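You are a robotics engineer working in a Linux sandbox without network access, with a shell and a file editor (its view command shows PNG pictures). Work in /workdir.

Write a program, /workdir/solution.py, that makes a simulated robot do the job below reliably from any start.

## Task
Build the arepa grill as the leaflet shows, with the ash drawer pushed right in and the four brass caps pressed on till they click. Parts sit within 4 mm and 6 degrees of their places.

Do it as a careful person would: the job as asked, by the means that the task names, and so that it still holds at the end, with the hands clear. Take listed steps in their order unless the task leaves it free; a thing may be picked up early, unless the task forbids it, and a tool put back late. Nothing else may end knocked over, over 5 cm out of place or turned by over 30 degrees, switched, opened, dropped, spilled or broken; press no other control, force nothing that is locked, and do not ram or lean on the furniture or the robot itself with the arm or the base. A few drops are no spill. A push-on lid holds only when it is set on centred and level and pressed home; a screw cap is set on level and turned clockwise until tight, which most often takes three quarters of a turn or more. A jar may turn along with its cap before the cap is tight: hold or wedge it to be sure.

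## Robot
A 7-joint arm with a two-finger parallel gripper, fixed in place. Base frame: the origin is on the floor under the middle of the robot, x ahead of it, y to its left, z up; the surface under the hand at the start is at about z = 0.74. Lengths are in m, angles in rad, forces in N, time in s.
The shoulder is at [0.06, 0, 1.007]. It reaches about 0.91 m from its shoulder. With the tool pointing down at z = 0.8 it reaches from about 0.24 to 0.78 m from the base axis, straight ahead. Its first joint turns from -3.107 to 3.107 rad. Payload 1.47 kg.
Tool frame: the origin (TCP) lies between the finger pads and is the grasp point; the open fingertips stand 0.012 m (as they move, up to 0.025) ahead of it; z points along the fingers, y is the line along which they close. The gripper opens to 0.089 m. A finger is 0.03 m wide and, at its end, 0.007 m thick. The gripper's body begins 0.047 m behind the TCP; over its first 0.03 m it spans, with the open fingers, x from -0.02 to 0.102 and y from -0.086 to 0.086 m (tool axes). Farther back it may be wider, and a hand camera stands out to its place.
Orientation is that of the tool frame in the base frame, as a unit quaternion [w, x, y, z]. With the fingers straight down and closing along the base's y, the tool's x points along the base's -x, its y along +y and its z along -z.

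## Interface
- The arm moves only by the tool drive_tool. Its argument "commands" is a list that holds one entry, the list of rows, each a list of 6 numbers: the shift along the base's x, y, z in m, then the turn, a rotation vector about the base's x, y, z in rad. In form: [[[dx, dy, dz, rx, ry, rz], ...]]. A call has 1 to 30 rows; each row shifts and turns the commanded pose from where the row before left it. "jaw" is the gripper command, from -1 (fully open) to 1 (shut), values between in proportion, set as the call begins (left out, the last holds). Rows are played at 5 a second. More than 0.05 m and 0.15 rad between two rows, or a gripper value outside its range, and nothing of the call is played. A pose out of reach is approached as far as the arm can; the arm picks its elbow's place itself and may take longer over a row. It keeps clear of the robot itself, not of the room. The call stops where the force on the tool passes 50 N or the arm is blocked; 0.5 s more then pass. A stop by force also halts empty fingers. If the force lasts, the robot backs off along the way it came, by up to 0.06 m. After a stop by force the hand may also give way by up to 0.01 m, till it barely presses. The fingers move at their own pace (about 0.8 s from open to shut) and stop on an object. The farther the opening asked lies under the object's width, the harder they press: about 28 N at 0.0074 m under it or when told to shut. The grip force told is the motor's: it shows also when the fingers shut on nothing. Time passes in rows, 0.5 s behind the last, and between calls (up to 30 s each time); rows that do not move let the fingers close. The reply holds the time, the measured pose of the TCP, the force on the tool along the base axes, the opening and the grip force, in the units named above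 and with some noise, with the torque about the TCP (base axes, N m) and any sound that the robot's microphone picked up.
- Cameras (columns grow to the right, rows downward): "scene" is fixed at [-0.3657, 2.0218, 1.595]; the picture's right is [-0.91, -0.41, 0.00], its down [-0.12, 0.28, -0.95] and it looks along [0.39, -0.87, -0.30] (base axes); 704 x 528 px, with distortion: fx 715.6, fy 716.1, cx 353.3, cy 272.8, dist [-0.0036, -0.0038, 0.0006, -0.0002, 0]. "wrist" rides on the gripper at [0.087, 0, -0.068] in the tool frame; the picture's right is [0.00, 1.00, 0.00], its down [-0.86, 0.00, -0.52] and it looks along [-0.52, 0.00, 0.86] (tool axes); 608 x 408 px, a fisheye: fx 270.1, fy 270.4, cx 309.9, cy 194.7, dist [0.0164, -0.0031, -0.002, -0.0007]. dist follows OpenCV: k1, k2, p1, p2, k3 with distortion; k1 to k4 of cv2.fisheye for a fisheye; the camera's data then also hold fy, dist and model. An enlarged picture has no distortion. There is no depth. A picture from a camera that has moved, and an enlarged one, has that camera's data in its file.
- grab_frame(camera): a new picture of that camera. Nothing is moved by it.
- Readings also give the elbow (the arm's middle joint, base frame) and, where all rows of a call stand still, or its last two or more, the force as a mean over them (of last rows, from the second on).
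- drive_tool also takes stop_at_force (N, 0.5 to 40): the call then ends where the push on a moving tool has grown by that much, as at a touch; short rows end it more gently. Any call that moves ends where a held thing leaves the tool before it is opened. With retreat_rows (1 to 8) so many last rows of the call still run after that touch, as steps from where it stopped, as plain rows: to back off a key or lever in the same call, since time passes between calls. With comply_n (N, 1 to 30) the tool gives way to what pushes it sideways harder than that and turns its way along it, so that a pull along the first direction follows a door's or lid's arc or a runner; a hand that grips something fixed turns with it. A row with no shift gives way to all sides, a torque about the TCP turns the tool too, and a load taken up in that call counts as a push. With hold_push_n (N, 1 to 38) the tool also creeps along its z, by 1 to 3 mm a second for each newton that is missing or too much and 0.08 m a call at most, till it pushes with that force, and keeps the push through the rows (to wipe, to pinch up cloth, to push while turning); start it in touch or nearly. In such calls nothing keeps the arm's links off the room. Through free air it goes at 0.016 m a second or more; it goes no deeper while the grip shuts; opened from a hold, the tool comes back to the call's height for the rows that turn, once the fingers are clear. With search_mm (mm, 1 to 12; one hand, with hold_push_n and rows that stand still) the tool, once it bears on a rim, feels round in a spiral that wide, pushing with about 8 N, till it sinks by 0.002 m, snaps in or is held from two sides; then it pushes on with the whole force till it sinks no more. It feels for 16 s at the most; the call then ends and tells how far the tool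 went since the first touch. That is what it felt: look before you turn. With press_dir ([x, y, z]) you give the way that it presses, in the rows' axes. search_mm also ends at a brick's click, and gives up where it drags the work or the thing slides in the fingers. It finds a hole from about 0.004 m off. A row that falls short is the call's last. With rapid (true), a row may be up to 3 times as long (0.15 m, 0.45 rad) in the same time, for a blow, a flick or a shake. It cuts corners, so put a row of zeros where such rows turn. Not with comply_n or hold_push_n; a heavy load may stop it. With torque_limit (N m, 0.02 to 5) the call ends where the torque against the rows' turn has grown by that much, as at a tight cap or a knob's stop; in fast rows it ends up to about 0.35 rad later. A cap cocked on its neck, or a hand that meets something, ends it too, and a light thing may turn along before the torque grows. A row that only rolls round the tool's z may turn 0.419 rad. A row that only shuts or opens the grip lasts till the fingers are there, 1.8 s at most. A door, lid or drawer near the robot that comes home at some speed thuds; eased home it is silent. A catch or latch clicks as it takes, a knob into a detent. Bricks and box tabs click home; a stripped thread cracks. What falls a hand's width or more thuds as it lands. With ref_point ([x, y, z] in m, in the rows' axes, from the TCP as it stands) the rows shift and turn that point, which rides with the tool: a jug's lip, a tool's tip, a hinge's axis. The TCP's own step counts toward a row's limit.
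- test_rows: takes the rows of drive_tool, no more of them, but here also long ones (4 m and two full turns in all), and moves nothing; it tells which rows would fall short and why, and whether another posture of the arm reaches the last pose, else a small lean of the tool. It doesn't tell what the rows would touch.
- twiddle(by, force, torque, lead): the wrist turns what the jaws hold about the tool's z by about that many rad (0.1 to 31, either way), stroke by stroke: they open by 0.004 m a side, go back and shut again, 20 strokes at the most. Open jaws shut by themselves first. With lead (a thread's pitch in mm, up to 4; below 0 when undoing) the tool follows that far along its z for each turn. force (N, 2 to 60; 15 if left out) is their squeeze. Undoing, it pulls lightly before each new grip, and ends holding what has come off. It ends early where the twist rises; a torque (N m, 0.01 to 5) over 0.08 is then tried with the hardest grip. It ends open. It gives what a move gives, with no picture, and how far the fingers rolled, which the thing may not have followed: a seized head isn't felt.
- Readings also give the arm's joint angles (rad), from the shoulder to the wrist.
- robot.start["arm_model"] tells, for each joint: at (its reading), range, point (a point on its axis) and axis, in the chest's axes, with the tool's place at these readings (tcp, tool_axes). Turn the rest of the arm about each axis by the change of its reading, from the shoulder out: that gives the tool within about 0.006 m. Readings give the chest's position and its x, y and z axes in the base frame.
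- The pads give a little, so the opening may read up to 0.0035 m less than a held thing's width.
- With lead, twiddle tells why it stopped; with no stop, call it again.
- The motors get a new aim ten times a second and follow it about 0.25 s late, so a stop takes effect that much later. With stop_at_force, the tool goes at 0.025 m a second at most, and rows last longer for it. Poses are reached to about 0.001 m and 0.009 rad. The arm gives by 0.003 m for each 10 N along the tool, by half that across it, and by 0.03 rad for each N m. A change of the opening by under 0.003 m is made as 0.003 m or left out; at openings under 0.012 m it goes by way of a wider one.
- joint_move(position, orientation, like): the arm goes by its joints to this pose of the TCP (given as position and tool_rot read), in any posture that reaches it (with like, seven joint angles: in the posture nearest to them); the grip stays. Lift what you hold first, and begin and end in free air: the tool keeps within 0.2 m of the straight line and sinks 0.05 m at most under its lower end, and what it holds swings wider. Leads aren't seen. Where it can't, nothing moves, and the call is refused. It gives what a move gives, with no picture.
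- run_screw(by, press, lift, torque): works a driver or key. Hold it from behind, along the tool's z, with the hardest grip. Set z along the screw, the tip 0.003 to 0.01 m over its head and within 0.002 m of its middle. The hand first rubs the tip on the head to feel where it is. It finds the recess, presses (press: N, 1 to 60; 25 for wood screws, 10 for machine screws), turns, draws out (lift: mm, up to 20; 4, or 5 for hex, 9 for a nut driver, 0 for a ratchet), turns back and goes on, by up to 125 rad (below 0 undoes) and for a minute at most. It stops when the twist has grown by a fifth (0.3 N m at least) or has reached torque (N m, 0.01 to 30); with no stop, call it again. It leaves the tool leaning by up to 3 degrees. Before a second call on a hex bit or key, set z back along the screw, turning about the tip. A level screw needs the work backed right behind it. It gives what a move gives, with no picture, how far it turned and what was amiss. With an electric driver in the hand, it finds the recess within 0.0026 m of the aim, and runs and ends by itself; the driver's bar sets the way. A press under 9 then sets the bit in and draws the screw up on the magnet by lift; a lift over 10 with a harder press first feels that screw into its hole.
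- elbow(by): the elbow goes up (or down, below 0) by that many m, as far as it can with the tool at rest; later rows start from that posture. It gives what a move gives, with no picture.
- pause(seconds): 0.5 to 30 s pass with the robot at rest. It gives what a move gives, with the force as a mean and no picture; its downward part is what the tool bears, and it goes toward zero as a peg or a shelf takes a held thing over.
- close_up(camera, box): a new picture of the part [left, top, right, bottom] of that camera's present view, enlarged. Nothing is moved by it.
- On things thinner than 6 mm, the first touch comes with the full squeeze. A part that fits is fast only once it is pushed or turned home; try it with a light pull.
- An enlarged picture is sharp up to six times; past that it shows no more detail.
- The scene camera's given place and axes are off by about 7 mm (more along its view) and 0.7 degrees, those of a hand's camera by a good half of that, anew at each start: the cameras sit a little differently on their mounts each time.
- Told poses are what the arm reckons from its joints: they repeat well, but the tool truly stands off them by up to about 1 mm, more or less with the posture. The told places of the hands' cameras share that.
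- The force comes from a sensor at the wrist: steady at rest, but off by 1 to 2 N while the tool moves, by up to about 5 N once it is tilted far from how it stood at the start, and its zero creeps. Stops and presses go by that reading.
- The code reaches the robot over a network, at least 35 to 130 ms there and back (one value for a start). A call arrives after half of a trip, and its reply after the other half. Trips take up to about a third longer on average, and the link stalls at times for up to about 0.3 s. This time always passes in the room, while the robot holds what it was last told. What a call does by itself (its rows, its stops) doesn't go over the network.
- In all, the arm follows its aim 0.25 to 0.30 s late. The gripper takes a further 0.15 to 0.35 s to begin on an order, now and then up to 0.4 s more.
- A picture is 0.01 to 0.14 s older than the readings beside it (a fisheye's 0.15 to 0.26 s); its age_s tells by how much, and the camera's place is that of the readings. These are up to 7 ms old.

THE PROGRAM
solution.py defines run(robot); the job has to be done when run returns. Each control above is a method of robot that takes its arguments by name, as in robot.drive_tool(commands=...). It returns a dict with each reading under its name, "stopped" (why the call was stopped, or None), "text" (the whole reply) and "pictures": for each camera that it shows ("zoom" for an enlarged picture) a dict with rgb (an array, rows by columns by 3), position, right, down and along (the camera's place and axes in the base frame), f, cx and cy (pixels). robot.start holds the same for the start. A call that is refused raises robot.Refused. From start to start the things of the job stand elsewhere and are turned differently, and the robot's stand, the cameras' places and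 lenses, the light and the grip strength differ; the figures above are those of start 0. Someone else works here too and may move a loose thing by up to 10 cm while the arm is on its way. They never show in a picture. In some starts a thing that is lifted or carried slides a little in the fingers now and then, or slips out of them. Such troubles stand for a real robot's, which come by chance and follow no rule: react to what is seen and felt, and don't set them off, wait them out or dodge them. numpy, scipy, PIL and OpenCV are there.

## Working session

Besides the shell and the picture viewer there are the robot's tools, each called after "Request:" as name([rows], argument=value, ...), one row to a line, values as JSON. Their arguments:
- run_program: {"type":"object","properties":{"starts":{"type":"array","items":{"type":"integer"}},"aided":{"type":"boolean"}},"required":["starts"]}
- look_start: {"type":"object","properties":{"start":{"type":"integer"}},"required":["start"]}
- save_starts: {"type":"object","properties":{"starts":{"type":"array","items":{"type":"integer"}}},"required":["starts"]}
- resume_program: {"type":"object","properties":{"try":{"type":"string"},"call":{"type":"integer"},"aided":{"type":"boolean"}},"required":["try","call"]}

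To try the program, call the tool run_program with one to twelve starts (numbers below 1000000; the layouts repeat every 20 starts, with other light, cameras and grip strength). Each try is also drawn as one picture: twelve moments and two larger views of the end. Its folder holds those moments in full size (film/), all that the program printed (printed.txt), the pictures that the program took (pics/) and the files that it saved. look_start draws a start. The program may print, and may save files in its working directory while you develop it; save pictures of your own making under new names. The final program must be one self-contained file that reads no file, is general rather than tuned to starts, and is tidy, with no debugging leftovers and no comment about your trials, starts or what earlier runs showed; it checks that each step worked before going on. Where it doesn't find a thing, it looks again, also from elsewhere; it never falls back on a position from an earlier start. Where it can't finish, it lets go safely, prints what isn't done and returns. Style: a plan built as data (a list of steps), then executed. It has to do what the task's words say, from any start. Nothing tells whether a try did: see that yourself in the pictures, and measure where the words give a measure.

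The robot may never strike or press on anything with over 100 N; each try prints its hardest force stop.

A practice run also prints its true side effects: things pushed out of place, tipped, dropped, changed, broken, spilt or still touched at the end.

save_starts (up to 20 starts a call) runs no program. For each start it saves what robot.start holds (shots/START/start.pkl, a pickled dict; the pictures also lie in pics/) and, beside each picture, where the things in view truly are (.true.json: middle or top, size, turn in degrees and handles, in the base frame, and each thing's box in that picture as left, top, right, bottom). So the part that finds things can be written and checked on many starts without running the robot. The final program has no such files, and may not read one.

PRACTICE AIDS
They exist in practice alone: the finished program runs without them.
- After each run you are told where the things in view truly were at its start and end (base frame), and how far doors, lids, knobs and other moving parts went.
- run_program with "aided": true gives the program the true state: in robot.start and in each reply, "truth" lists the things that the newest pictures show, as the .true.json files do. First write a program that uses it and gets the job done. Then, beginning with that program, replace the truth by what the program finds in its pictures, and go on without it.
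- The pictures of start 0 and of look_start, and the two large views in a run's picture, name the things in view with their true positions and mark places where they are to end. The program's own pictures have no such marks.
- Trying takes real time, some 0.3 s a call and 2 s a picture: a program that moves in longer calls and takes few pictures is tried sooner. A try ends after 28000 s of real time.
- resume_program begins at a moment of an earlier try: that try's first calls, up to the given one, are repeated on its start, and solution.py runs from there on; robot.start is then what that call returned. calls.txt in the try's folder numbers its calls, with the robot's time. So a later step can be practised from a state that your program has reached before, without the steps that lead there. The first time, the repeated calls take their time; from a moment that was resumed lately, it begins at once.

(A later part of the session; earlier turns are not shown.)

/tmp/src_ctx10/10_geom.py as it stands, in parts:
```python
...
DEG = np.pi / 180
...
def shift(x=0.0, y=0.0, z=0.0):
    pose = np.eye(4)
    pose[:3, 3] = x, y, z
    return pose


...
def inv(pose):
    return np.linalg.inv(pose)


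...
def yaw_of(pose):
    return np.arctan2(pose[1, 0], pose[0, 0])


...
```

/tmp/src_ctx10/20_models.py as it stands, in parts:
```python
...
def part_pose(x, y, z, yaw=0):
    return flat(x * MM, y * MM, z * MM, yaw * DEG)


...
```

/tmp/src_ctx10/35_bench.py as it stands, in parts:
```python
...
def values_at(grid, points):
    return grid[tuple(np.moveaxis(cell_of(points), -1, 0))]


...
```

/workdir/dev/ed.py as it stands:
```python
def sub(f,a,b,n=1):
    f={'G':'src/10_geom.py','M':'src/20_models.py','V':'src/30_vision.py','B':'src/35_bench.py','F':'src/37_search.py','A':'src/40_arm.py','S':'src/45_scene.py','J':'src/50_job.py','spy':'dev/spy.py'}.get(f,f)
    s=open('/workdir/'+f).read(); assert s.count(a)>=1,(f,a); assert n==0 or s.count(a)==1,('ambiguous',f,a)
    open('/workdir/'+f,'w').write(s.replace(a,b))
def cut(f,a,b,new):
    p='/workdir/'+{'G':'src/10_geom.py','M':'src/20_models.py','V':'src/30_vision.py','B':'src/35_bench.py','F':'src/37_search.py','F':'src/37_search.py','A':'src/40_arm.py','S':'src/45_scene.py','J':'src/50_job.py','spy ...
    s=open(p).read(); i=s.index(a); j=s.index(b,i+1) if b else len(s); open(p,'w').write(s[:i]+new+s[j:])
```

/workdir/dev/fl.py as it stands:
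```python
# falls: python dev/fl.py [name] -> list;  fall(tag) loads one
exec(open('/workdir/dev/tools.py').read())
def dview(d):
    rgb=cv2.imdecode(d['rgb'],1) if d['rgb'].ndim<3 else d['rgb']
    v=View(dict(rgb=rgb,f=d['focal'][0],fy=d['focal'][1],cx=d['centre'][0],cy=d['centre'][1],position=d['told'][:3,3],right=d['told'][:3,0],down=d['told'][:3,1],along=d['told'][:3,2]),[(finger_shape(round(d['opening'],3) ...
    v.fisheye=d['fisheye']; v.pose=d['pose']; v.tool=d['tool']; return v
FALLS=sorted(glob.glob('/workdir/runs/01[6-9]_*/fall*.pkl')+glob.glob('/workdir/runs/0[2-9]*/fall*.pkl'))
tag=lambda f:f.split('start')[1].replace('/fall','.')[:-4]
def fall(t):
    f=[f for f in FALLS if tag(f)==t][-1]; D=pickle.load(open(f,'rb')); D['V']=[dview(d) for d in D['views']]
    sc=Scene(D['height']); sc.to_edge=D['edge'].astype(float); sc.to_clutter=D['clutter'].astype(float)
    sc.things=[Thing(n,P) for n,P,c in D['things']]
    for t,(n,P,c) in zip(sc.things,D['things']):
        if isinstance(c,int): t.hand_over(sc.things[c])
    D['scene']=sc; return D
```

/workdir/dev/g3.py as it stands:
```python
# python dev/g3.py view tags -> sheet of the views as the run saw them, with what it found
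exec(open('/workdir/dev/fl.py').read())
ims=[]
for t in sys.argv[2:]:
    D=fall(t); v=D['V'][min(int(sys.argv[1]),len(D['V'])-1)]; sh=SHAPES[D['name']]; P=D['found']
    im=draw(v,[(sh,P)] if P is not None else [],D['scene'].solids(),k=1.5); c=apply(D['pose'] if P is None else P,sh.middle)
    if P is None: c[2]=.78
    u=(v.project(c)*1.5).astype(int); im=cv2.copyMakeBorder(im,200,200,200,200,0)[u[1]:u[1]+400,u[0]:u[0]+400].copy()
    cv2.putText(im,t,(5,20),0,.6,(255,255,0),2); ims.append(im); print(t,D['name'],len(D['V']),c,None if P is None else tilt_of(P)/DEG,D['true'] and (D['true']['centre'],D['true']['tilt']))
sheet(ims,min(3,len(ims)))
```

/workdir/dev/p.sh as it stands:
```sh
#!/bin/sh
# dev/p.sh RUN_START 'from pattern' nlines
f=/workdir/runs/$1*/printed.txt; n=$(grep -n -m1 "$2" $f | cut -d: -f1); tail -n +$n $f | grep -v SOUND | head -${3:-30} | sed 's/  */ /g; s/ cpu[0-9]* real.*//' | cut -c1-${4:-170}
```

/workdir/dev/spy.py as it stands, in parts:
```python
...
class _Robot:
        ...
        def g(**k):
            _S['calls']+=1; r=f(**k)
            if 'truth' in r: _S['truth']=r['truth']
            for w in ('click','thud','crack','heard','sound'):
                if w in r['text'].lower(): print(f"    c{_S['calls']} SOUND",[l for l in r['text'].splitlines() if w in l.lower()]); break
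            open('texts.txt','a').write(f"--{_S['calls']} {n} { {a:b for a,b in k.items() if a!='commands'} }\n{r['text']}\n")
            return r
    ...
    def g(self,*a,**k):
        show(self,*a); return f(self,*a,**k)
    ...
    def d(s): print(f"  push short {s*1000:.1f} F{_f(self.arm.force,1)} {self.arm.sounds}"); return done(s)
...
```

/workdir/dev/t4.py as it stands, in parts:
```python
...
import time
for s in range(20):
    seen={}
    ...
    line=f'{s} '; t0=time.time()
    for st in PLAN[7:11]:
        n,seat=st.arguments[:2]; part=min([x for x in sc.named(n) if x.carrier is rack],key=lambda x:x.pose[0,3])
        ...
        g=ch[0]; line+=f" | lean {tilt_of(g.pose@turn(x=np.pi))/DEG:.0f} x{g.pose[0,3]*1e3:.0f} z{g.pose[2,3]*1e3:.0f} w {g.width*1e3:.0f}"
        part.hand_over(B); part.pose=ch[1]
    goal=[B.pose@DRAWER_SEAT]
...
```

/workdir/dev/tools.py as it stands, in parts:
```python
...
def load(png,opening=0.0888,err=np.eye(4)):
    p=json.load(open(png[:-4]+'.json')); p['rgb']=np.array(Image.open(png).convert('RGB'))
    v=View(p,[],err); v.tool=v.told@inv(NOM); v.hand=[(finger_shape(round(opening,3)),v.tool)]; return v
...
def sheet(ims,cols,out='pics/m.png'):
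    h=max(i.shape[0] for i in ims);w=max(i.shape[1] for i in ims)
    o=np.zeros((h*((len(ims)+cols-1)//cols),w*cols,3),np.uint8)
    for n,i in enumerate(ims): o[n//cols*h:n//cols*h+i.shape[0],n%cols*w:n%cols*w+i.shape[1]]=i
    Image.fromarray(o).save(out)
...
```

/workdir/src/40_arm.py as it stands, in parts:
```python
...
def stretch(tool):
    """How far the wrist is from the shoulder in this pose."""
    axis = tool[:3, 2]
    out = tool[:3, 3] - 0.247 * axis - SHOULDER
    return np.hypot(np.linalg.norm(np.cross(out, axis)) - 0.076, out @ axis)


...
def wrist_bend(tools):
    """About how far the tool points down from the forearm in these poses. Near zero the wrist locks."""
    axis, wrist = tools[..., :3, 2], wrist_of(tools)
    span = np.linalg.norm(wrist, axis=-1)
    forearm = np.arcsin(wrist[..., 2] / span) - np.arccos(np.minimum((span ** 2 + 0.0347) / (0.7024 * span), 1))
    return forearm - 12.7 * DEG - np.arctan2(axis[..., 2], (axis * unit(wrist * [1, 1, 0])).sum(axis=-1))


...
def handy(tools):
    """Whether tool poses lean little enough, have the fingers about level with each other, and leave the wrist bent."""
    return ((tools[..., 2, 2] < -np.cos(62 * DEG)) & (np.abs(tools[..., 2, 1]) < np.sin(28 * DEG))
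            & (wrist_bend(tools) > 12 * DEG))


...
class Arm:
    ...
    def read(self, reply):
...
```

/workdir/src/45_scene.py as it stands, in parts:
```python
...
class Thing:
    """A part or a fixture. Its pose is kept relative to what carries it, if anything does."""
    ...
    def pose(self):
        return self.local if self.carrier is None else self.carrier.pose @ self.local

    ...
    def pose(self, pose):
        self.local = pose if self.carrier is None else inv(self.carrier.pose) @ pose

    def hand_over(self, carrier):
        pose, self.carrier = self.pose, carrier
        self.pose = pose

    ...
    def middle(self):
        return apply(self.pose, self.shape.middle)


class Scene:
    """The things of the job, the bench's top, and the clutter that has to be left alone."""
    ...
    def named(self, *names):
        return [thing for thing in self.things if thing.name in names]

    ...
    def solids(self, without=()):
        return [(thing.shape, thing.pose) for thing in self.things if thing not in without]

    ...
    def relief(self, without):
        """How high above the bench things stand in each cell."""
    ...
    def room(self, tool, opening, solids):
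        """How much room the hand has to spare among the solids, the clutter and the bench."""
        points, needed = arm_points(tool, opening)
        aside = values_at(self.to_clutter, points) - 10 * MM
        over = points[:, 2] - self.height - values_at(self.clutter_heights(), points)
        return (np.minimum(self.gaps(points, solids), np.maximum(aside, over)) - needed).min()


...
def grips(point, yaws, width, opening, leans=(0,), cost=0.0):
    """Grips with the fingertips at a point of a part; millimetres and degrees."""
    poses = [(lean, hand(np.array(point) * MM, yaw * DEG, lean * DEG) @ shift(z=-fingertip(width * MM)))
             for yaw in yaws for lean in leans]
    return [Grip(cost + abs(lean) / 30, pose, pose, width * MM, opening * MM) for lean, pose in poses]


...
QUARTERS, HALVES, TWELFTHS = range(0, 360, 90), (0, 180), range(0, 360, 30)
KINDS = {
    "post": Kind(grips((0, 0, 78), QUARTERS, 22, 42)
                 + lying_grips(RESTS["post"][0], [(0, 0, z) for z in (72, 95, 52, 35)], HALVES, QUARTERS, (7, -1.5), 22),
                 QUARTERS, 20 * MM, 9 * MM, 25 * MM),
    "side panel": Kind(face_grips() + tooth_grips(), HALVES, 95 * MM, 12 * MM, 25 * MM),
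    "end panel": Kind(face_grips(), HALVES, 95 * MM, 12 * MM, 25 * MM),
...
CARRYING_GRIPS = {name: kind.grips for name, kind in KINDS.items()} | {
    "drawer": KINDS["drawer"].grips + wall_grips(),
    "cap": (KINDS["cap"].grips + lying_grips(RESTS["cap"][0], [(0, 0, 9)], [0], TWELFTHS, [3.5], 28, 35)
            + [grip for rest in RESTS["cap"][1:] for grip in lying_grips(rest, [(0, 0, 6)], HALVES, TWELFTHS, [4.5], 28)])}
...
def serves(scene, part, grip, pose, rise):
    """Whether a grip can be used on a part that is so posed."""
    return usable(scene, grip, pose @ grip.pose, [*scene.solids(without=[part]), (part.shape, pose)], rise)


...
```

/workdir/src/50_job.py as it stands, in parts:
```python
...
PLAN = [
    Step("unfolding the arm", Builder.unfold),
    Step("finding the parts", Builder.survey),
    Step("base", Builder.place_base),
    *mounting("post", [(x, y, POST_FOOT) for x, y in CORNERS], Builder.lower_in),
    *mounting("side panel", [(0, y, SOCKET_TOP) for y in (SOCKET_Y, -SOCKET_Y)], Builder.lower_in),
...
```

```bash
cd /workdir && python - <<'E'
exec(open('/workdir/dev/ed.py').read())
sub('dev/fl.py',"t.hand_over(sc.things[c])","t.hand_over(sc.things[c if sc.things[c].name in('base','rack','holder') else c-1])")
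E
OMP_NUM_THREADS=1 python dev/g3.py 4 60.0557 61.0302 63.0406 66.0460 69.0550 78.0694; cat > /tmp/t.py <<'E'
src=open('/workdir/dev/t4.py').read().replace('range(20)','[9,13,15,18]').replace("    d=by","    d=by").replace("for st in PLAN[7:11]:","handy=lambda tools:((tools[..., 2, 2] < -np.cos(62 * DEG)) & (np.abs(tools[..., 2, 1]) < np.sin(28 * DEG)))\n    for st in PLAN[7:9]:").replace("        part.hand_over(B)","        line+=f' bend {wrist_bend(part.pose@g.pose)/DEG:.0f} {wrist_bend(ch[1]@g.pose)/DEG:.0f}'; part.hand_over(B)")
exec(src)
E
OMP_NUM_THREADS=1 python /tmp/t.py
```

```text
60.0557 cap 6 [0.4578 0.1061 0.749 ] 0.0 None
61.0302 post 6 [0.5177 0.17   0.7616] 90.0 ([0.518, 0.17, 0.761], 90)
63.0406 post 12 [0.4796 0.1213 0.78  ] None None
66.0460 post 6 [ 0.6531 -0.1318  0.7525] 90.0 ([0.573, 0.046, 0.815], 0)
69.0550 bar 6 [ 0.5594 -0.0155  0.8336] 0.0 ([0.573, -0.047, 0.849], 16)
78.0694 cap 6 [ 0.5282 -0.2956  0.7479] 180.0 None
9  | lean 25 x0 z92 w 3 bend 51 57 | lean 15 x0 z110 w 19 bend 54 28 || direct False workable False lean 35 cost 1.7 [ 2. 78. 33.] 0.4
13  | lean 25 x0 z92 w 3 bend 61 54 | lean 25 x0 z108 w 19 bend 38 13 || direct False workable False lean 35 cost 2.5 [22. 78. 33.] 0.1
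15  | lean 45 x0 z96 w 3 bend 49 70 | lean 35 x0 z107 w 19 bend 30 -6 || direct False workable False lean 35 cost 3.3 [ 44. -44.  33.] 0.1
18  | lean 25 x0 z92 w 3 bend 61 54 | lean 25 x0 z108 w 19 bend 38 13 || direct False workable False lean 48 cost 2.1 [-74.   8.  32.] 0.1
```

View /workdir/pics/m.png

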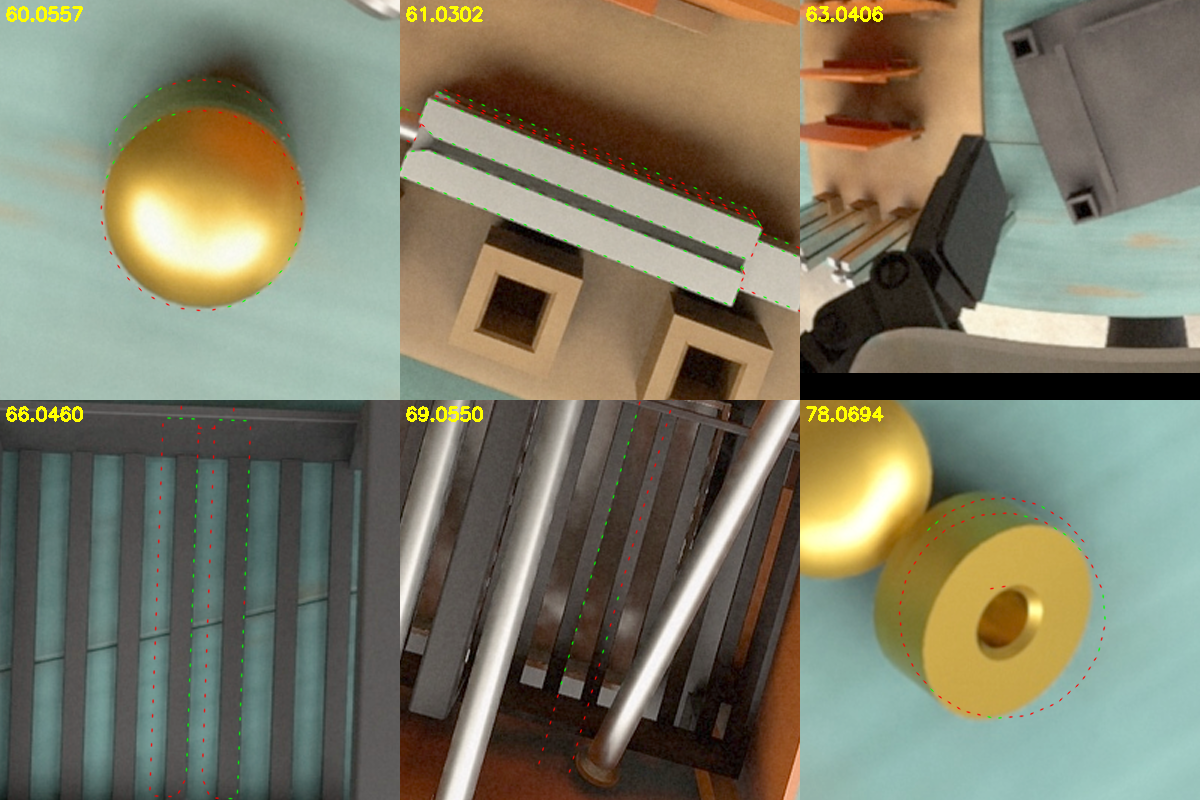

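```bash
cd /workdir && tail -n 32 runs/017_start79/printed.txt | grep -v SOUND | sed 's/  */ /g; s/ cpu[0-9]* real.*//' | cut -c1-170; echo; dev/p.sh 017_start79 'HARNESS' 22; echo; dev/p.sh 017_start63 'HARNESS drop post' 16
```

```text
 HUNT post c163 t327 from [495 169 857]
 views 3: 0.75 [476 100 11] t90 | 0.64 [476 87 11] t90 | 0.61 [475 111 11] t90
 views 6: 0.71 [476 100 11] t90 | 0.63 [476 88 11] t90 | 0.58 [475 108 11] t90
 vs truth [0.7 -0.4 1.0] tilt 90
== post 3 of 4 c176 t354
 take post [474.0 161.0 752.0] cost 3.6 lean 55 w 22 stretch 0.349 roll -96
 s47 c179 post sup 0.68>0.80/258 d[0.1 -0.0 0.6][0.0 -0.0 0.0] vs truth [0.8 -0.5 1.6] yaw 2.0 tilt 90
 s48 c188 post (held) sup 0.86>0.87>0.87/132 d[-0.1 0.1 -0.1][-0.1 0.0 -0.1] vs truth [0.0 -0.8 0.5] yaw 0.0 tilt 0 slid [-0.1 0.4 0.9]
 s49 c188 base sup 0.81/481 d[0.5 -0.1 -0.0][0.0 0.0 0.2] vs truth [0.3 -0.3 4.6] yaw -0.2 tilt 0
 c192 t396 at [539.4 119.7 830.0] F[-2.1 0.6 1.0] w22.0 touch 
 let go at [-104.8 -69.7 13.7] F[-2.1 0.6 1.0] w22.0
 s50 c195 post sup 0.93/223 d[-0.5 -0.3 0.1][-0.1 0.0 0.1] vs truth [0.4 -1.1 1.2] yaw -0.1 tilt 0
== post 4 of 4 c195 t399
 take post [435.5 390.4 752.6] cost 0.0 lean 0 w 22 stretch 0.475 roll -44
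 s51 c198 post sup 0.93/552 d[0.4 0.1 0.9][0.0 -0.1 -0.0] vs truth [0.7 0.5 2.0] yaw -0.1 tilt 0
 HARNESS drop post row 29/31 at [489 -64 115]
post 4 of 4: harness drop
== post 4 of 4 c205 t428
 s52 c207 post (held) sup 0.22>0.24>0.22/253 UNSEEN d[5.1 0.8 1.7][0.6 1.5 0.8] vs truth [3.0 -14.5 34.0] yaw -1.3 tilt 16 slid [-0.5 -12.6 35.8]
post 4 of 4: the post is not seen in the fingers
== post 4 of 4 c207 t430
 s53 c209 post (held) sup 0.22>0.22>0.23/200 UNSEEN d[-7.2 0.4 -0.2][-0.0 0.9 0.2] vs truth [-10.0 -10.3 36.0] yaw -0.1 tilt 16 slid [0.5 -12.3 35.7]
post 4 of 4: the post is not seen in the fingers
== post 4 of 4 c209 t432
 s54 c211 post (held) sup 0.22>0.25>0.23/261 UNSEEN d[7.2 0.4 1.2][2.0 4.8 0.8] vs truth [7.1 -14.3 34.6] yaw -1.1 tilt 16 slid [-0.0 -12.7 35.7]
post 4 of 4: the post is not seen in the fingers
== post 4 of 4 c211 t434
 s55 c213 post (held) sup 0.20>0.23>0.22/261 UNSEEN d[7.0 0.6 0.2][1.3 5.2 0.4] vs truth [7.4 -14.9 35.8] yaw -0.8 tilt 16 slid [-0.3 -12.5 35.9]
post 4 of 4: the post is not seen in the fingers
 c216 t446 at [438.3 392.4 895.0] F[0.3 0.0 0.5] w8.4 touch 
Not done: post 4 of 4, side panel 1 of 2, side panel 2 of 2, end panel 1 of 2, end panel 2 of 2, clearing the drawer's lane, drawer 1 of 1, grate 1 of 1, bar 1 of 6, bar 
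 END c218 t450

 HARNESS drop post row 9/15 at [495 169 117]
post 3 of 4: harness drop
 HUNT post c163 t327 from [495 169 857]
 views 3: 0.75 [476 100 11] t90 | 0.64 [476 87 11] t90 | 0.61 [475 111 11] t90
 views 6: 0.71 [476 100 11] t90 | 0.63 [476 88 11] t90 | 0.58 [475 108 11] t90
 vs truth [0.7 -0.4 1.0] tilt 90
== post 3 of 4 c176 t354
 take post [474.0 161.0 752.0] cost 3.6 lean 55 w 22 stretch 0.349 roll -96
 s47 c179 post sup 0.68>0.80/258 d[0.1 -0.0 0.6][0.0 -0.0 0.0] vs truth [0.8 -0.5 1.6] yaw 2.0 tilt 90
 s48 c188 post (held) sup 0.86>0.87>0.87/132 d[-0.1 0.1 -0.1][-0.1 0.0 -0.1] vs truth [0.0 -0.8 0.5] yaw 0.0 tilt 0 slid [-0.1 0.4 0.9]
 s49 c188 base sup 0.81/481 d[0.5 -0.1 -0.0][0.0 0.0 0.2] vs truth [0.3 -0.3 4.6] yaw -0.2 tilt 0
 c192 t396 at [539.4 119.7 830.0] F[-2.1 0.6 1.0] w22.0 touch 
 let go at [-104.8 -69.7 13.7] F[-2.1 0.6 1.0] w22.0
 s50 c195 post sup 0.93/223 d[-0.5 -0.3 0.1][-0.1 0.0 0.1] vs truth [0.4 -1.1 1.2] yaw -0.1 tilt 0
== post 4 of 4 c195 t399
 take post [435.5 390.4 752.6] cost 0.0 lean 0 w 22 stretch 0.475 roll -44
 s51 c198 post sup 0.93/552 d[0.4 0.1 0.9][0.0 -0.1 -0.0] vs truth [0.7 0.5 2.0] yaw -0.1 tilt 0
 HARNESS drop post row 29/31 at [489 -64 115]
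post 4 of 4: harness drop
== post 4 of 4 c205 t428
 s52 c207 post (held) sup 0.22>0.24>0.22/253 UNSEEN d[5.1 0.8 1.7][0.6 1.5 0.8] vs truth [3.0 -14.5 34.0] yaw -1.3 tilt 16 slid [-0.5 -12.6 35.8]
post 4 of 4: the post is not seen in the fingers

 HARNESS drop post row 5/12 at [480 121 116]
post 1 of 4: harness drop
 HUNT post c171 t361 from [480 121 856]
 views 3: 0.21 [389 94 58] t25 | 0.19* [605 100 76] t0 | 0.18 [366 252 22] t28
 views 6: 0.24* [435 179 74] t0 | 0.24 [383 19 60] t153 | 0.24 [375 23 44] t153
 views 9: 0.27 [461 126 65] t179 | 0.21 [466 129 36] t178 | 0.20 [576 326 139] t18
 views 12: 0.23 [694 65 10] t57 | 0.23* [479 125 116] t0 | 0.20* [436 179 74] t0
 views 15: 0.25 [607 108 77] t1 | 0.25* [606 98 75] t0 | 0.18* [435 178 74] t0
 views 18: 0.47* [434 178 74] t0 | 0.39 [445 179 71] t3 | 0.32 [413 -393 21] t90
 views 21: 0.13* [434 177 74] t0 | 0.07 [444 179 73] t4
 views 24: 0.29 [441 181 74] t1 | 0.27 [510 615 1] t104 | 0.25* [436 179 74] t0
 views 27: 0.44 [552 -397 37] t90 | 0.39 [551 -383 21] t90 | 0.35 [742 -220 17] t111
 views 30: 0.30* [605 99 75] t0 | 0.21 [614 102 75] t6 | 0.17 [656 616 44] t47
 views 33: 0.19 [621 104 76] t4 | 0.19* [605 99 75] t1
 views 36: 0.42 [350 -374 11] t90 | 0.40 [445 -399 37] t90 | 0.22 [336 -535 14] t90
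 views 39: 0.40 [529 -616 11] t90 | 0.36 [522 -445 37] t90 | 0.33 [522 -417 64] t85
```

```bash
cd /workdir && n=$(grep -n "HUNT post c325" runs/017_start66/printed.txt | cut -d: -f1); tail -n +$((n-12)) runs/017_start66/printed.txt | grep -v SOUND | head -62 | sed 's/  */ /g; s/ cpu[0-9]* real.*//' | cut -c1-150
```

```text
 c309 t616 at [564.7 29.7 835.2] F[-0.4 -0.4 0.6] w22.0 touch 
 let go at [105.5 70.1 14.4] F[-0.4 -0.4 0.6] w22.0
 s67 c312 post sup 0.93/237 d[-0.7 -0.4 0.4][0.0 -0.2 -0.1] vs truth [0.4 -0.6 0.8] yaw -0.5 tilt 0
== post 3 of 4 c312 t619
 take post [385.5 336.8 751.9] cost 0.0 lean 0 w 22 stretch 0.404 roll -44
 unfold c312
 s68 c316 post sup 0.92/516 d[-0.0 -0.3 0.4][0.1 -0.2 -0.1] vs truth [0.3 0.4 0.8] yaw -0.3 tilt 0
 c323 t645 at [411.2 112.1 992.3] F[0.1 -0.5 0.1] w26.5 None {'heard': 'thud'} 
 new keys {'heard': 'thud'}
 HARNESS drop post row 19/33 at [411 112 211]
post 3 of 4: harness drop
 HUNT post c325 t648 from [412 112 951]
 views 3: 0.36 [355 164 105] t27 | 0.22 [352 146 97] t27 | 0.20 [344 160 83] t26
 views 6: 0.29 [342 -18 56] t147 | 0.25 [314 -80 13] t147 | 0.24 [325 -60 32] t34
 views 9: 0.04 [314 -52 18] t154 | 0.01 [314 -66 18] t27 | 0.00 [310 -78 10] t154
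 views 12: 0.15* [387 337 74] t0 | 0.10 [328 199 18] t151 | 0.08 [326 15 75] t0
 views 15: 0.61 [653 -96 13] t90 | 0.39 [742 -109 11] t90 | 0.33 [325 24 74] t1
 views 18: 0.34 [655 -88 14] t90
 views 21: 0.39 [716 162 11] t90 | 0.37 [715 173 11] t90 | 0.18 [739 92 10] t100
 views 24: 0.13* [322 19 75] t0 | 0.03 [335 -357 49] t34 | 0.02 [315 -349 15] t30
 views 27: 0.35 [342 663 49] t137 | 0.17* [386 336 74] t0 | 0.14 [575 374 140] t45
 views 30: 0.55 [653 -103 13] t90 | 0.52 [619 -231 13] t90 | 0.52 [637 -209 14] t90
 views 33: 0.37 [644 -111 13] t90 | 0.34 [656 -104 14] t90 | 0.32 [662 -106 14] t90
 vs truth [71.1 -156.6 -61.9] tilt 0
== post 3 of 4 c392 t813
 take post [703.5 -126.2 753.1] cost 3.6 lean 55 w 22 stretch 0.384 roll 5
 s69 c395 post sup 0.48>0.44/247 d[3.8 -8.7 -1.1][0.0 0.0 0.1] vs truth [74.9 -165.3 -63.0] yaw -37.2 tilt 0
post 3 of 4: the fingers did not close on the part
 HUNT post c400 t832 from [648 -119 752]
 views 3: 0.43 [646 -117 13] t90 | 0.07 [614 -78 43] t174 | 0.06 [603 -125 56] t176
 views 6: 0.37* [646 -116 12] t90
 vs truth [73.4 -162.1 -63.2] tilt 0
== post 3 of 4 c413 t857
 take post [705.9 -131.8 752.0] cost 5.6 lean 55 w 22 stretch 0.375 roll 5
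 s70 c416 post sup 0.46>0.45/248 d[-1.7 -3.1 -1.2][0.0 0.0 0.1] vs truth [71.7 -165.3 -64.5] yaw 43.1 tilt 0
post 3 of 4: the fingers did not close on the part
 HUNT post c423 t876 from [645 -119 751]
 views 3: 0.43 [646 -117 13] t90 | 0.18 [603 -123 68] t176 | 0.11 [611 -86 33] t174
 views 6: 0.39* [647 -117 9] t90
 vs truth [73.6 -163.4 -66.3] tilt 0
== post 3 of 4 c436 t902
 shift post tilt 90 to [449 -166 751] tilt 90 drop 0 lean 1>0 cpu226
 take post [706.0 -133.1 748.8] cost 5.0 lean 90 w 22 stretch 0.512 roll 4
 s71 c439 post sup 0.42>0.43/279 UNSEEN d[-6.7 -0.6 -0.9][-0.0 -0.0 -0.0] vs truth [66.9 -164.0 -67.2] yaw 17.9 tilt 0
post 3 of 4: the post was not where it had been
 HUNT post c439 t931 from [647 -117 749]
 views 3: 0.41 [643 -130 14] t90 | 0.35* [646 -117 9] t90 | 0.18 [605 -115 60] t176
 views 6: 0.40* [646 -118 9] t90 | 0.34 [640 -131 12] t90
 vs truth [73.3 -163.9 -66.5] tilt 0
== post 3 of 4 c452 t955
 shift post tilt 90 to [449 -166 751] tilt 90 drop 0 lean 0>0 cpu257
 take post [705.7 -133.5 748.7] cost 5.3 lean 90 w 22 stretch 0.488 roll 4
 s72 c455 post sup 0.38>0.49/223 d[13.9 -5.7 0.1][0.0 0.0 0.0] vs truth [87.2 -169.5 -66.4] yaw -14.4 tilt 0
post 3 of 4: the fingers did not close on the part
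 HUNT post c460 t995 from [660 -124 749]
 views 3: 0.48* [660 -127 7] t90 | 0.29 [613 -96 62] t5 | 0.26 [616 -85 69] t8
 views 6: 0.42 [653 -132 13] t90 | 0.30* [659 -128 9] t90 | -0.05 [679 -155 6] t165
 vs truth [80.1 -177.8 -62.5] tilt 0
== post 3 of 4 c473 t1018
 take post [712.6 -147.4 752.5] cost 5.9 lean 55 w 22 stretch 0.363 roll 3
 s73 c476 post sup 0.48>0.48/240 d[2.7 -3.3 -1.9][-0.0 0.0 -0.3] vs truth [82.8 -181.0 -64.4] yaw 14.5 tilt 0
post 3 of 4: the fingers did not close on the part
```

```bash
cd /workdir && cat > /tmp/t.py <<'E'
exec(open('/workdir/dev/fl.py').read())
ims=[]
for t,k in (('66.0325',0),('66.0325',1),('63.0171',0),('63.0171',2)):
    D=fall(t); v=D['V'][k]; ims.append((255*(v.rgb/255.)**.7).astype(np.uint8))
    if k==0: print(t,[(x['name'],x['centre'],x['tilt'],x['yaw']) for x in D['views'][1]['truth'] if 'post' in x['name']])
sheet(ims,2)
E
OMP_NUM_THREADS=1 python /tmp/t.py; grep -h "HARNESS drop post" runs/017_*/printed.txt | sed 's/.*at //' | tr '\n' ' '
```

```text
66.0325 [('grooved corner post', [0.385, 0.39, 0.813], 0, -90.0), ('grooved corner post', [0.427, 0.129, 0.813], 0, -161.0), ('grooved corner post', [0.573, 0.046, 0.815], 0, -117.0), ('grooved corner post', [0.386, 0.142, 0.815], 0, -27.0)]
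63.0171 [('grooved corner post', [0.435, 0.34, 0.813], 0, -90.0), ('grooved corner post', [0.435, 0.286, 0.813], 0, -90.0), ('grooved corner post', [0.435, 0.232, 0.813], 0, -90.0), ('grooved corner post', [0.464, 0.126, 0.801], 0, -86.0)]
[480 260 115] [512 53 116] [582 81 133] [480 121 116] [510 80 116] [474 97 116] [539 22 115] [488 177 116] [411 112 211] [631 145 115] [549 142 116] [506 -23 116] [491 169 116] [446 329 119] [612 -102 116] [573 128 115] [445 162 166] [532 -203 115] [674 53 115] [614 148 113] [495 169 117] [489 -64 115] 
```

View /workdir/pics/m.png

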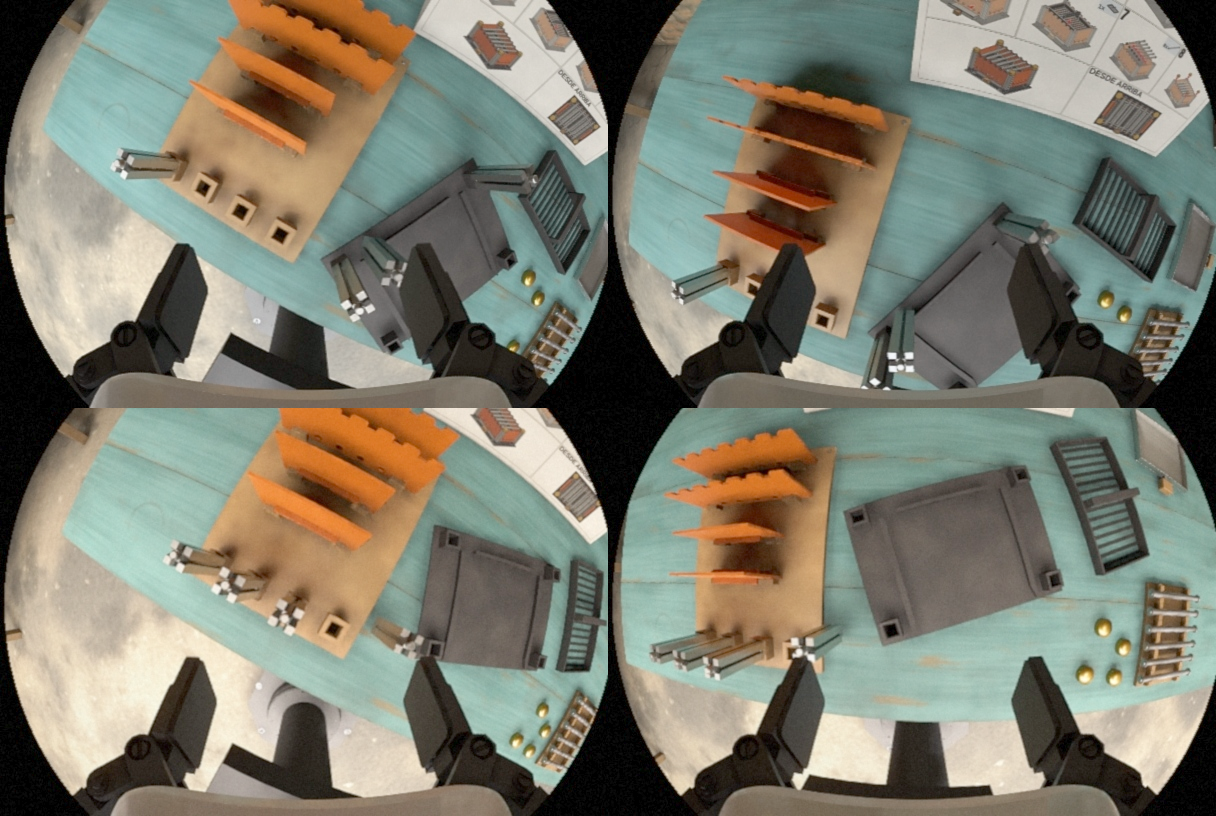

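```bash
cd /workdir && python - <<'E'
import glob,re
R={}
for f in sorted(glob.glob('runs/017_*/printed.txt')):
    t=open(f).read(); s=f.split('start')[1][:2]
    for m in re.finditer(r'HUNT (\w+) c(\d+).*\n((?:    (?:views|vs truth).*\n|  (?:elbow|unfold).*\n|    c\d.*\n)+)',t):
        v=re.findall(r'views (\d+): (-?[\d.]+)(\*?) \[(.*?)\] t(\d+)',m[3]); e=re.search(r'vs truth \[(.*?)\]',m[3])
        if not v: continue
        err=max(abs(float(x)) for x in e[1].split()) if e else -1
        R.setdefault(m[1],[]).append(f"{s}.{m[2]}:{v[-2][1] if len(v)>1 else ''}>{v[-1][1]}{v[-1][2]}t{v[-1][4]}"+(f" n{v[-1][0]}" if v[-1][0]!='6' else '')+(f" e{err:.0f}" if err>3 else ''))
for k,v in R.items(): print(k,' | '.join(v))
E
tail -n 30 runs/017_start60/printed.txt | grep -v SOUND | sed 's/  */ /g; s/ cpu[0-9]* real.*//' | cut -c1-130 | head -24
```

```text
post 60.185:0.78>0.64t90 | 61.229:0.57>0.67t78 | 61.302:0.77>0.70t90 | 63.171:0.42>0.40t90 n39 | 63.250:0.38>0.34t90 n42 | 63.334:0.43>0.39t90 n36 | 63.406:0.43>0.36t90 n45 | 65.199:0.55>0.69t93 | 65.243:0.63>0.69t97 | 65.306:0.58>0.68t95 | 66.244:0.78>0.67t97 | 66.281:0.70>0.72*t97 | 66.325:0.55>0.37t90 n33 e157 | 66.400:0.43>0.37*t90 e162 | 66.423:0.43>0.39*t90 e163 | 66.439:0.41>0.40*t90 e164 | 66.460:0.48>0.42t90 e178 | 69.124:0.71>0.82t90 | 69.200:0.73>0.82t90 | 69.245:0.71>0.69t100 | 71.245:0.63>0.73t90 | 71.303:0.70>0.83*t0 | 73.257:0.71>0.61t100 | 73.298:0.70>0.56t81 | 73.315:0.75>0.71*t82 | 74.198:0.69>0.68t90 | 74.242:0.66>0.68t90 | 78.209:0.41>0.44t180 e13 | 78.236:0.75>0.73t90 | 78.309:0.73>0.67t84 | 79.163:0.75>0.71t90
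bar 60.436:0.56>0.58t0 | 69.524:0.68>0.42t1 e92 | 69.550:0.44>0.40t0 e32 | 73.550:0.50>0.72*t0 | 78.558:0.51>0.38t0 e9
cap 60.489:0.84>0.52t180 | 60.557:0.75>0.56t0 | 65.77:0.62>0.76t0 | 65.690:0.58>0.77t90 | 65.732:0.73>0.92t0 | 71.83:0.75>0.97t0 | 71.666:0.78>0.85t180 | 71.694:0.66>0.83t82 | 71.726:0.81>0.92t0 | 73.68:0.62>0.68t0 | 73.132:0.76>0.58t0 | 74.139:0.79>0.95t0 | 75.92:0.66>0.64t0 | 78.53:0.68>0.69*t0 | 78.83:0.69>0.69t0 | 78.129:0.65>0.76t0 | 78.646:0.76>0.41t180 | 78.662:0.76>0.45t0 | 78.678:0.76>0.44t0 | 78.694:0.76>0.43t180
grate 61.72:0.61>0.80*t0 | 65.47:0.64>0.76t0 | 66.57:0.66>0.73t0 | 69.431:0.58>0.68t6 | 71.53:0.64>0.80t0
drawer 65.424:0.62>0.67t0 | 65.484:0.72>0.81*t0 | 69.366:0.66>0.59t0 | 71.437:0.72>0.56t0 | 73.452:0.69>0.61t0 | 78.461:0.65>0.73*t1
 views 3: 0.75 [458 107 9] t0 | 0.58 [460 108 9] t180 | 0.42 [462 108 12] t102
 views 6: 0.56 [458 106 9] t0 | 0.51 [459 105 8] t180 | 0.34 [468 110 14] t90
== cap 3 of 4 c570 t1155
 shift cap tilt 0 to [410 110 740] tilt 0 drop 0 lean 20>20 cpu188
 take cap [457.8 106.1 740.1] cost 3.3 lean 20 w 28 stretch 0.323 roll -94
 s127 c574 cap sup 0.83/197 d[0.3 1.8 -0.1][0.0 -0.0 1.2]
 c580 t1190 at [415.0 113.1 769.7] F[-0.9 -0.3 1.1] w27.6 touch 
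 let go at [-37.9 -186.2 0.5] F[-0.9 -0.3 1.1] w27.6
 s128 c585 cap sup 0.95/78 d[-1.3 -0.5 0.0][0.0 0.0 0.6]
 take cap [408.7 109.5 739.6] cost 0.0 lean 0 w 28 stretch 0.290 roll -13
 s129 c588 cap sup 0.92/204 d[0.3 0.1 0.9][0.0 0.0 -0.9]
 s130 c594 cap (held) sup 0.74>0.73>0.71/85 d[0.4 0.5 1.0][-0.0 -0.2 -0.1]
 s131 c594 base sup 0.71>0.71/512 d[-0.5 1.1 0.0][0.0 0.0 -0.3] vs truth [-0.2 -0.2 3.5] yaw 0.1 tilt 0
 c596 t1219 at [542.6 136.9 899.0] F[-0.4 -0.5 0.6] w27.6 touch 
 let go at [-104.9 -69.5 130.5] F[-0.4 -0.5 0.6] w27.6
 s132 c599 cap sup 0.95/204 d[0.5 0.4 1.9][0.0 0.0 0.0]
 push short -0.5 F[-2.7 -1.7 13.9] 
 c603 t1230 at [545.3 138.3 909.7] F[-6.9 -1.2 27.6] w0.0 None {'heard': 'snap'} 
 push short -1.3 F[-6.9 -1.2 27.6] snap
== cap 4 of 4 c604 t1232
cap 4 of 4: there is no grip for the cap
== cap 4 of 4 c604 t1232
cap 4 of 4: there is no grip for the cap
== cap 4 of 4 c604 t1232
```

```bash
cd /workdir && cat > dev/st.py <<'E'
# st('017_start60',604) -> scene of a state dump; plan(scene) draws it from above
exec(open('/workdir/dev/fl.py').read())
def st(run,call=None):
    f=sorted(glob.glob(f'/workdir/runs/{run}/state_*.pkl'))[-1] if call is None else f'/workdir/runs/{run}/state_{call:04d}.pkl'
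    D=pickle.load(open(f,'rb')); sc=Scene(D['height']); sc.to_edge=D['edge'].astype(float); sc.to_clutter=D['clutter'].astype(float)
    sc.things=[Thing(n,P) for n,P,c in D['things']]
    for t,(n,P,c) in zip(sc.things,D['things']):
        if isinstance(c,int): t.hand_over(sc.things[c])
    sc.fitted=[sc.things[i] for i in D['fitted']]; sc.base=sc.named('base')[0]; sc.D=D; return sc
def plan(sc,k=1):
    r=sc.relief([]); im=np.dstack([np.clip(60+r*1400,0,255)]*3).astype(np.uint8); im[sc.to_edge<0]//=3; im[sc.to_clutter<0,2]=0
    return cv2.resize(im[::-1,::-1],None,fx=k,fy=k,interpolation=0)
E
cat > /tmp/t.py <<'E'
exec(open('/workdir/dev/st.py').read())
sc=st('017_start60'); B=sc.base; print(B.pose[:3,3],yaw_of(B.pose)/DEG)
for c in sc.named('cap'):
    if c not in sc.fitted:
        print(c.pose[:3,3],(inv(B.pose)@c.pose)[:3,3]*1e3, sum(serves(sc,c,g,c.pose,.01) for g in KINDS['cap'].grips))
        goals=[B.pose@part_pose(105,-70,129,a) for a in TWELFTHS]
        print([(round(wrist_bend(G@g.pose)/DEG),round(stretch(G@g.pose),2),round(sc.room(G@g.pose,g.opening,sc.solids([c]))*1e3)) for G in goals[:4] for g in KINDS['cap'].grips[:1]])
        for t in sc.things:
            if t is not c and np.linalg.norm(t.middle()-c.middle())<.17 and t.carrier is None: print(t.name,t.pose[:3,3],yaw_of(t.pose)/DEG)
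        print(values_at(sc.to_clutter,c.middle()))
sheet([plan(sc)],1)
E
OMP_NUM_THREADS=1 python /tmp/t.py
```

```text
[0.5748 0.0148 0.7395] -108.88037778939325
[ 0.7191 -0.017   0.7562] [-16.6479 146.787   16.6604] 0
[(50, np.float64(0.37), 6), (50, np.float64(0.37), 6), (50, np.float64(0.37), 5), (50, np.float64(0.37), 3)]
base [0.5748 0.0148 0.7395] -108.88037778939325
0.05499267578125
```

View /workdir/pics/m.png

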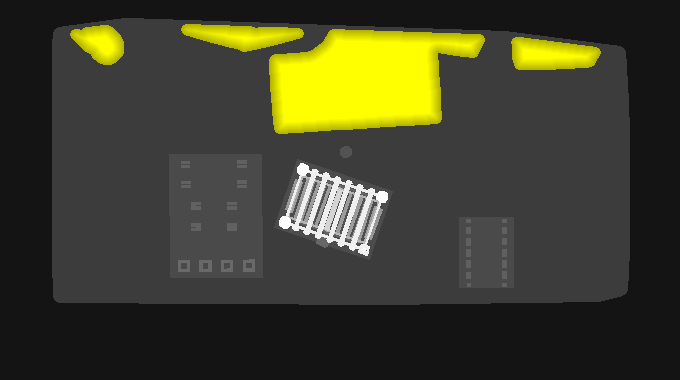

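```bash
cd /workdir && grep -n "cap\|drag\|^== [a-z]* c" runs/017_start60/printed.txt | head -24 | sed 's/  */ /g; s/ cpu[0-9]* real.*//' | cut -c1-130; cat > /tmp/t.py <<'E'
exec(open('/workdir/dev/st.py').read())
for f in sorted(glob.glob('runs/017_start60/state*'))[1::6]:
    sc=st('017_start60',int(f[-8:-4])); print(f[-8:-4],[(c.pose[:3,3]*1e3).round().tolist() for c in sc.named('cap')])
sc=st('017_start60'); c=[c for c in sc.named('cap') if c not in sc.fitted][0]
for z in (.7562,.7395):
    c.pose=shift(*c.pose[:2,3],z)
    print([round(sc.room(c.pose@g.pose,g.opening,sc.solids())*1e3) for g in KINDS['cap'].grips], [round(stretch(c.pose@g.pose),3) for g in KINDS['cap'].grips[:1]])
    G=[g for g in CARRYING_GRIPS['cap'] if handy(c.pose@g.pose)]; print(len(G),sum(serves(sc,c,g,c.pose,.01) for g in G))
E
OMP_NUM_THREADS=1 python /tmp/t.py
```

```text
16:== base c36 t86
20: s11 c40 cap sup 0.97/66 d[-1.5 -0.3 0.0][0.0 0.0 -1.5]
21: s12 c41 cap sup 0.99/68 d[0.1 0.5 0.0][0.0 0.0 -0.2]
22: s13 c42 cap sup 0.94/59 d[-3.4 -0.2 0.0][0.0 0.0 -1.6]
23: drag 1 24 from [522.0 41.9] -161 to [581.8 16.9] -66
27: s17 c59 cap sup 0.95/37 d[-0.2 0.1 0.0][0.0 0.0 -0.9]
28: s18 c60 cap sup 0.99/68 d[-0.2 -0.1 0.0][0.0 0.0 -0.3]
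29: s19 c61 cap sup 0.97/30 d[-0.1 -0.1 0.0][0.0 0.0 0.0]
30: shift cap tilt 0 to [490 -170 740] tilt 0 drop 0 lean 0>0 cpu32
31: take cap [484.9 -147.1 739.5] cost 0.0 lean 0 w 28 stretch 0.374 roll 11
32: s20 c64 cap sup 0.88/204 d[-0.5 0.7 0.7][0.0 0.0 0.5]
35: s21 c77 cap sup 1.00/60 d[-0.9 -0.4 0.0][0.0 0.0 -0.1]
36: drag 1 21 from [533.1 38.0] -146 to [583.1 13.1] -67
40: s25 c95 cap sup 0.99/62 d[-0.1 0.1 0.0][0.0 0.0 -0.2]
41: s26 c96 cap sup 1.00/63 d[0.7 -0.7 0.0][0.0 0.0 0.9]
42: s27 c97 cap sup 0.00>0.00/0 UNSEEN d[-0.0 0.0 0.0][0.0 0.0 -0.0]
43: s28 c99 cap sup 0.87/78 d[-0.5 1.5 0.0][0.0 0.0 -0.9]
44: drag 0 9 from [553.3 15.4] -107 to [573.1 15.4] -107
48: s32 c118 cap sup 0.98/62 d[-0.3 -0.3 0.0][0.0 0.0 -0.0]
49: s33 c119 cap sup 0.99/70 d[-0.2 -0.2 0.0][0.0 0.0 0.2]
50: s34 c120 cap sup 0.00>0.00/0 UNSEEN d[0.0 0.0 0.0][0.0 0.0 -0.0]
51: s35 c122 cap sup 0.91/75 d[-0.3 0.0 0.0][0.0 0.0 0.2]
52: drag -1 6 from [572.1 15.3] -107 to [576.9 10.5] -112
56: s39 c140 cap sup 1.00/62 d[0.4 0.4 0.0][0.0 0.0 0.4]Traceback (most recent call last):
  File "/tmp/t.py", line 3, in <module>
    sc=st('017_start60',int(f[-8:-4])); print(f[-8:-4],[(c.pose[:3,3]*1e3).round().tolist() for c in sc.named('cap')])
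  File "<string>", line 9, in st
IndexError: list index out of range
```

```bash
cd /workdir && sed -i 's/\[1::6\]/[2::5]/' /tmp/t.py && OMP_NUM_THREADS=1 python /tmp/t.py; sed -n 23,39p runs/017_start60/printed.txt | grep -v " cap " | cut -c1-150; grep -n "cap" runs/017_start60/printed.txt | sed -n 28,50p | sed 's/  */ /g; s/ cpu[0-9]* real.*//' | cut -c1-130
```

```text
0036 [[475.0, -223.0, 740.0], [485.0, -148.0, 740.0], [390.0, -188.0, 740.0], [385.0, -248.0, 740.0]]
0198 [[473.0, -223.0, 740.0], [490.0, -171.0, 740.0], [386.0, -186.0, 740.0], [385.0, -248.0, 740.0]]
0281 [[473.0, -223.0, 740.0], [490.0, -171.0, 740.0], [386.0, -186.0, 740.0], [385.0, -248.0, 740.0]]
0383 [[473.0, -223.0, 740.0], [490.0, -172.0, 740.0], [386.0, -186.0, 740.0], [385.0, -248.0, 740.0]]
0449 [[473.0, -223.0, 740.0], [490.0, -172.0, 740.0], [386.0, -186.0, 740.0], [385.0, -248.0, 740.0]]
0524 [[473.0, -223.0, 740.0], [490.0, -172.0, 740.0], [719.0, -17.0, 756.0], [675.0, 92.0, 868.0]]
[-67, -60, -26, -31, -31, -9, -9, -7, -26, -31, -31, -57] [np.float64(0.584)]
228 0
[-67, -60, -33, -33, -33, -12, -9, -7, -30, -33, -33, -57] [np.float64(0.583)]
224 0
  drag 1 24 from [522.0 41.9] -161 to [581.8 16.9] -66
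  s14 c45 base sup 0.74/600 d[-0.1 0.1 0.0][0.0 0.0 -0.0] vs truth [0.1 -1.1 3.5] yaw -0.2 tilt 0
  s15 c57 base sup 0.76/742 d[-2.4 1.6 0.0][0.0 0.0 2.2] vs truth [-0.9 -0.9 3.5] yaw 0.5 tilt 0
  s16 c58 grate sup 0.66>0.66/346 d[-0.4 -0.1 0.0][0.0 0.0 0.0] vs truth [0.4 -1.5 -1.0] yaw 0.2 tilt 0
    c72 t147 at [490.0 -170.1 768.3] F[-0.6 0.1 0.8] w27.6 touch  
  let go at [150.6 150.0 0.8] F[-0.6 0.1 0.8] w27.6
  drag 1 21 from [533.1 38.0] -146 to [583.1 13.1] -67
  s22 c80 base sup 0.76/609 d[-0.7 0.2 0.0][0.0 0.0 -0.0] vs truth [-0.2 -0.7 3.5] yaw 0.5 tilt 0
  s23 c93 base sup 0.76/758 d[-11.1 2.4 0.0][0.0 0.0 1.4] vs truth [-0.8 -0.6 3.5] yaw 0.0 tilt 0
  s24 c94 grate sup 0.68>0.68/395 d[-0.0 0.1 0.0][0.0 0.0 -0.0] vs truth [0.3 -1.4 -1.0] yaw 0.2 tilt 0
217: take cap [385.9 -186.5 739.5] cost 0.0 lean 0 w 28 stretch 0.300 roll 2
218: s117 c481 cap sup 0.86/204 d[0.3 0.2 0.7][0.0 0.0 -0.2]
222: HARNESS drop cap row 23/32 at [720 64 165]
223:cap 1 of 4: harness drop
224: HUNT cap c489 t968 from [720 64 905]
227:== cap 1 of 4 c502 t999
228: take cap [385.0 -247.5 739.5] cost 0.0 lean 0 w 28 stretch 0.333 roll -7
229: s118 c505 cap sup 0.90/204 d[-4.7 -1.0 0.8][0.0 0.0 3.3]
230: s119 c513 cap (held) sup 0.74>0.77>0.79/78 d[0.6 0.3 -0.8][0.2 -0.2 -0.0]
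233: s121 c519 cap sup 0.93/206 d[0.6 -0.2 1.8][0.0 0.0 -0.0]
238:== cap 2 of 4 c524 t1060
239: take cap [490.0 -171.6 739.6] cost 0.0 lean 0 w 28 stretch 0.387 roll 8
240: s122 c527 cap sup 0.88/204 d[-1.0 0.9 0.5][0.0 0.0 0.4]
241: s123 c533 cap (held) sup 0.78>0.78>0.78/66 d[-0.2 0.3 0.3][0.2 0.3 -0.1]
245: s125 c539 cap sup 0.87/204 d[0.4 -0.3 1.9][0.0 0.0 -0.0]
250:== cap 3 of 4 c544 t1099
251: take cap [473.5 -223.0 739.5] cost 0.0 lean 0 w 28 stretch 0.394 roll 3
252: s126 c547 cap sup 0.87/204 d[-0.5 1.5 0.6][0.0 0.0 0.3]
255: HARNESS drop cap row 19/28 at [480 141 155]
256:cap 3 of 4: harness drop
257: HUNT cap c557 t1123 from [480 141 894]
260:== cap 3 of 4 c570 t1155
261: shift cap tilt 0 to [410 110 740] tilt 0 drop 0 lean 20>20 cpu188
```

```bash
cd /workdir && python - <<'E'
from PIL import Image
ims=[Image.open(f'shots/{s}/pics/000_scene.png') for s in (0,9)]
o=Image.new('RGB',(1200,450))
for i,im in enumerate(ims): o.paste(im.crop((120,130,600,490)).resize((600,450),Image.LANCZOS),(600*i,0))
o.save('pics/m.png')
E
grep -n "def top_and_clutter" -A32 src/35_bench.py
```

```text
100:    def top_and_clutter(self, things):
101-        """The cells of the bench's top, and those where something other than the given things stands."""
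102-        seen = bare = np.zeros_like(self.seen)
103-        for view in self.views:
104-            colours, nearness = top_view(view, self.height, things)
105-            seen, bare = seen | (nearness > 0), bare | (nearness > 0) & (tint(colours, 0, 1) < 0.4 * self.paint)
106-        patches, count = ndimage.label(shrunk(grown(bare, 5 * MM), 20 * MM))
107-        sizes = np.bincount(patches.ravel())
108-        top = grown(filled(bare.shape, np.argwhere((patches > 0) & (sizes[patches] > 0.05 * sizes[1:].max()))), 15 * MM)
109-        return top, grown(shrunk(seen & ~bare & shrunk(top, 10 * MM), 12 * MM), 12 * MM)
110-
111-    def candidates(self, name, taken, count):
112-        """The likeliest poses of a large part that lies flat, going by its outline alone."""
113-        covered = (self.covered & ~taken).astype(np.float32)[::2, ::2]
114-        bare = (self.seen & ~self.covered).astype(np.float32)[::2, ::2]
115-        yaws, scores = np.arange(0, 360 if name == "drawer" else 180, 5) * DEG, []
116-        for yaw in yaws:
117-            inside = np.any([filled((91, 91), np.rint(apply(turn(z=yaw), solid)[:, :2] / (2 * CELL)) + 45)
118-                             for solid in SHAPES[name].solids], axis=0)
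119-            whole = ndimage.binary_closing(inside, iterations=2)
120-            rim = ndimage.binary_dilation(whole, iterations=4) & ~ndimage.binary_dilation(whole)
121-            border = whole & ~ndimage.binary_erosion(whole, iterations=4)
122-            inner = inside / inside.sum() + border / border.sum()
123-            scores.append(cv2.filter2D(covered, -1, inner / 2) + cv2.filter2D(bare, -1, rim / rim.sum()))
124-        scores = np.array(scores)
125-        peaks = np.argwhere((scores == ndimage.maximum_filter(scores, (7, 9, 9), mode="wrap")) & (scores > 1.15))
126-        peaks = peaks[np.argsort(-scores[tuple(peaks.T)])[:count]]
127-        return [(flat(*GRID[2 * i, 2 * j], self.height, yaws[k]), scores[k, i, j] / 2) for k, i, j in peaks]
128-
129-    def find(self, name, shape, others=()):
130-        """The likely poses of a large part, the surest first; the others are (shape, pose) pairs that are
131-        known already."""
132-        taken = np.any([np.zeros_like(self.seen)] + [footprint(*other) for other in others], axis=0)
```

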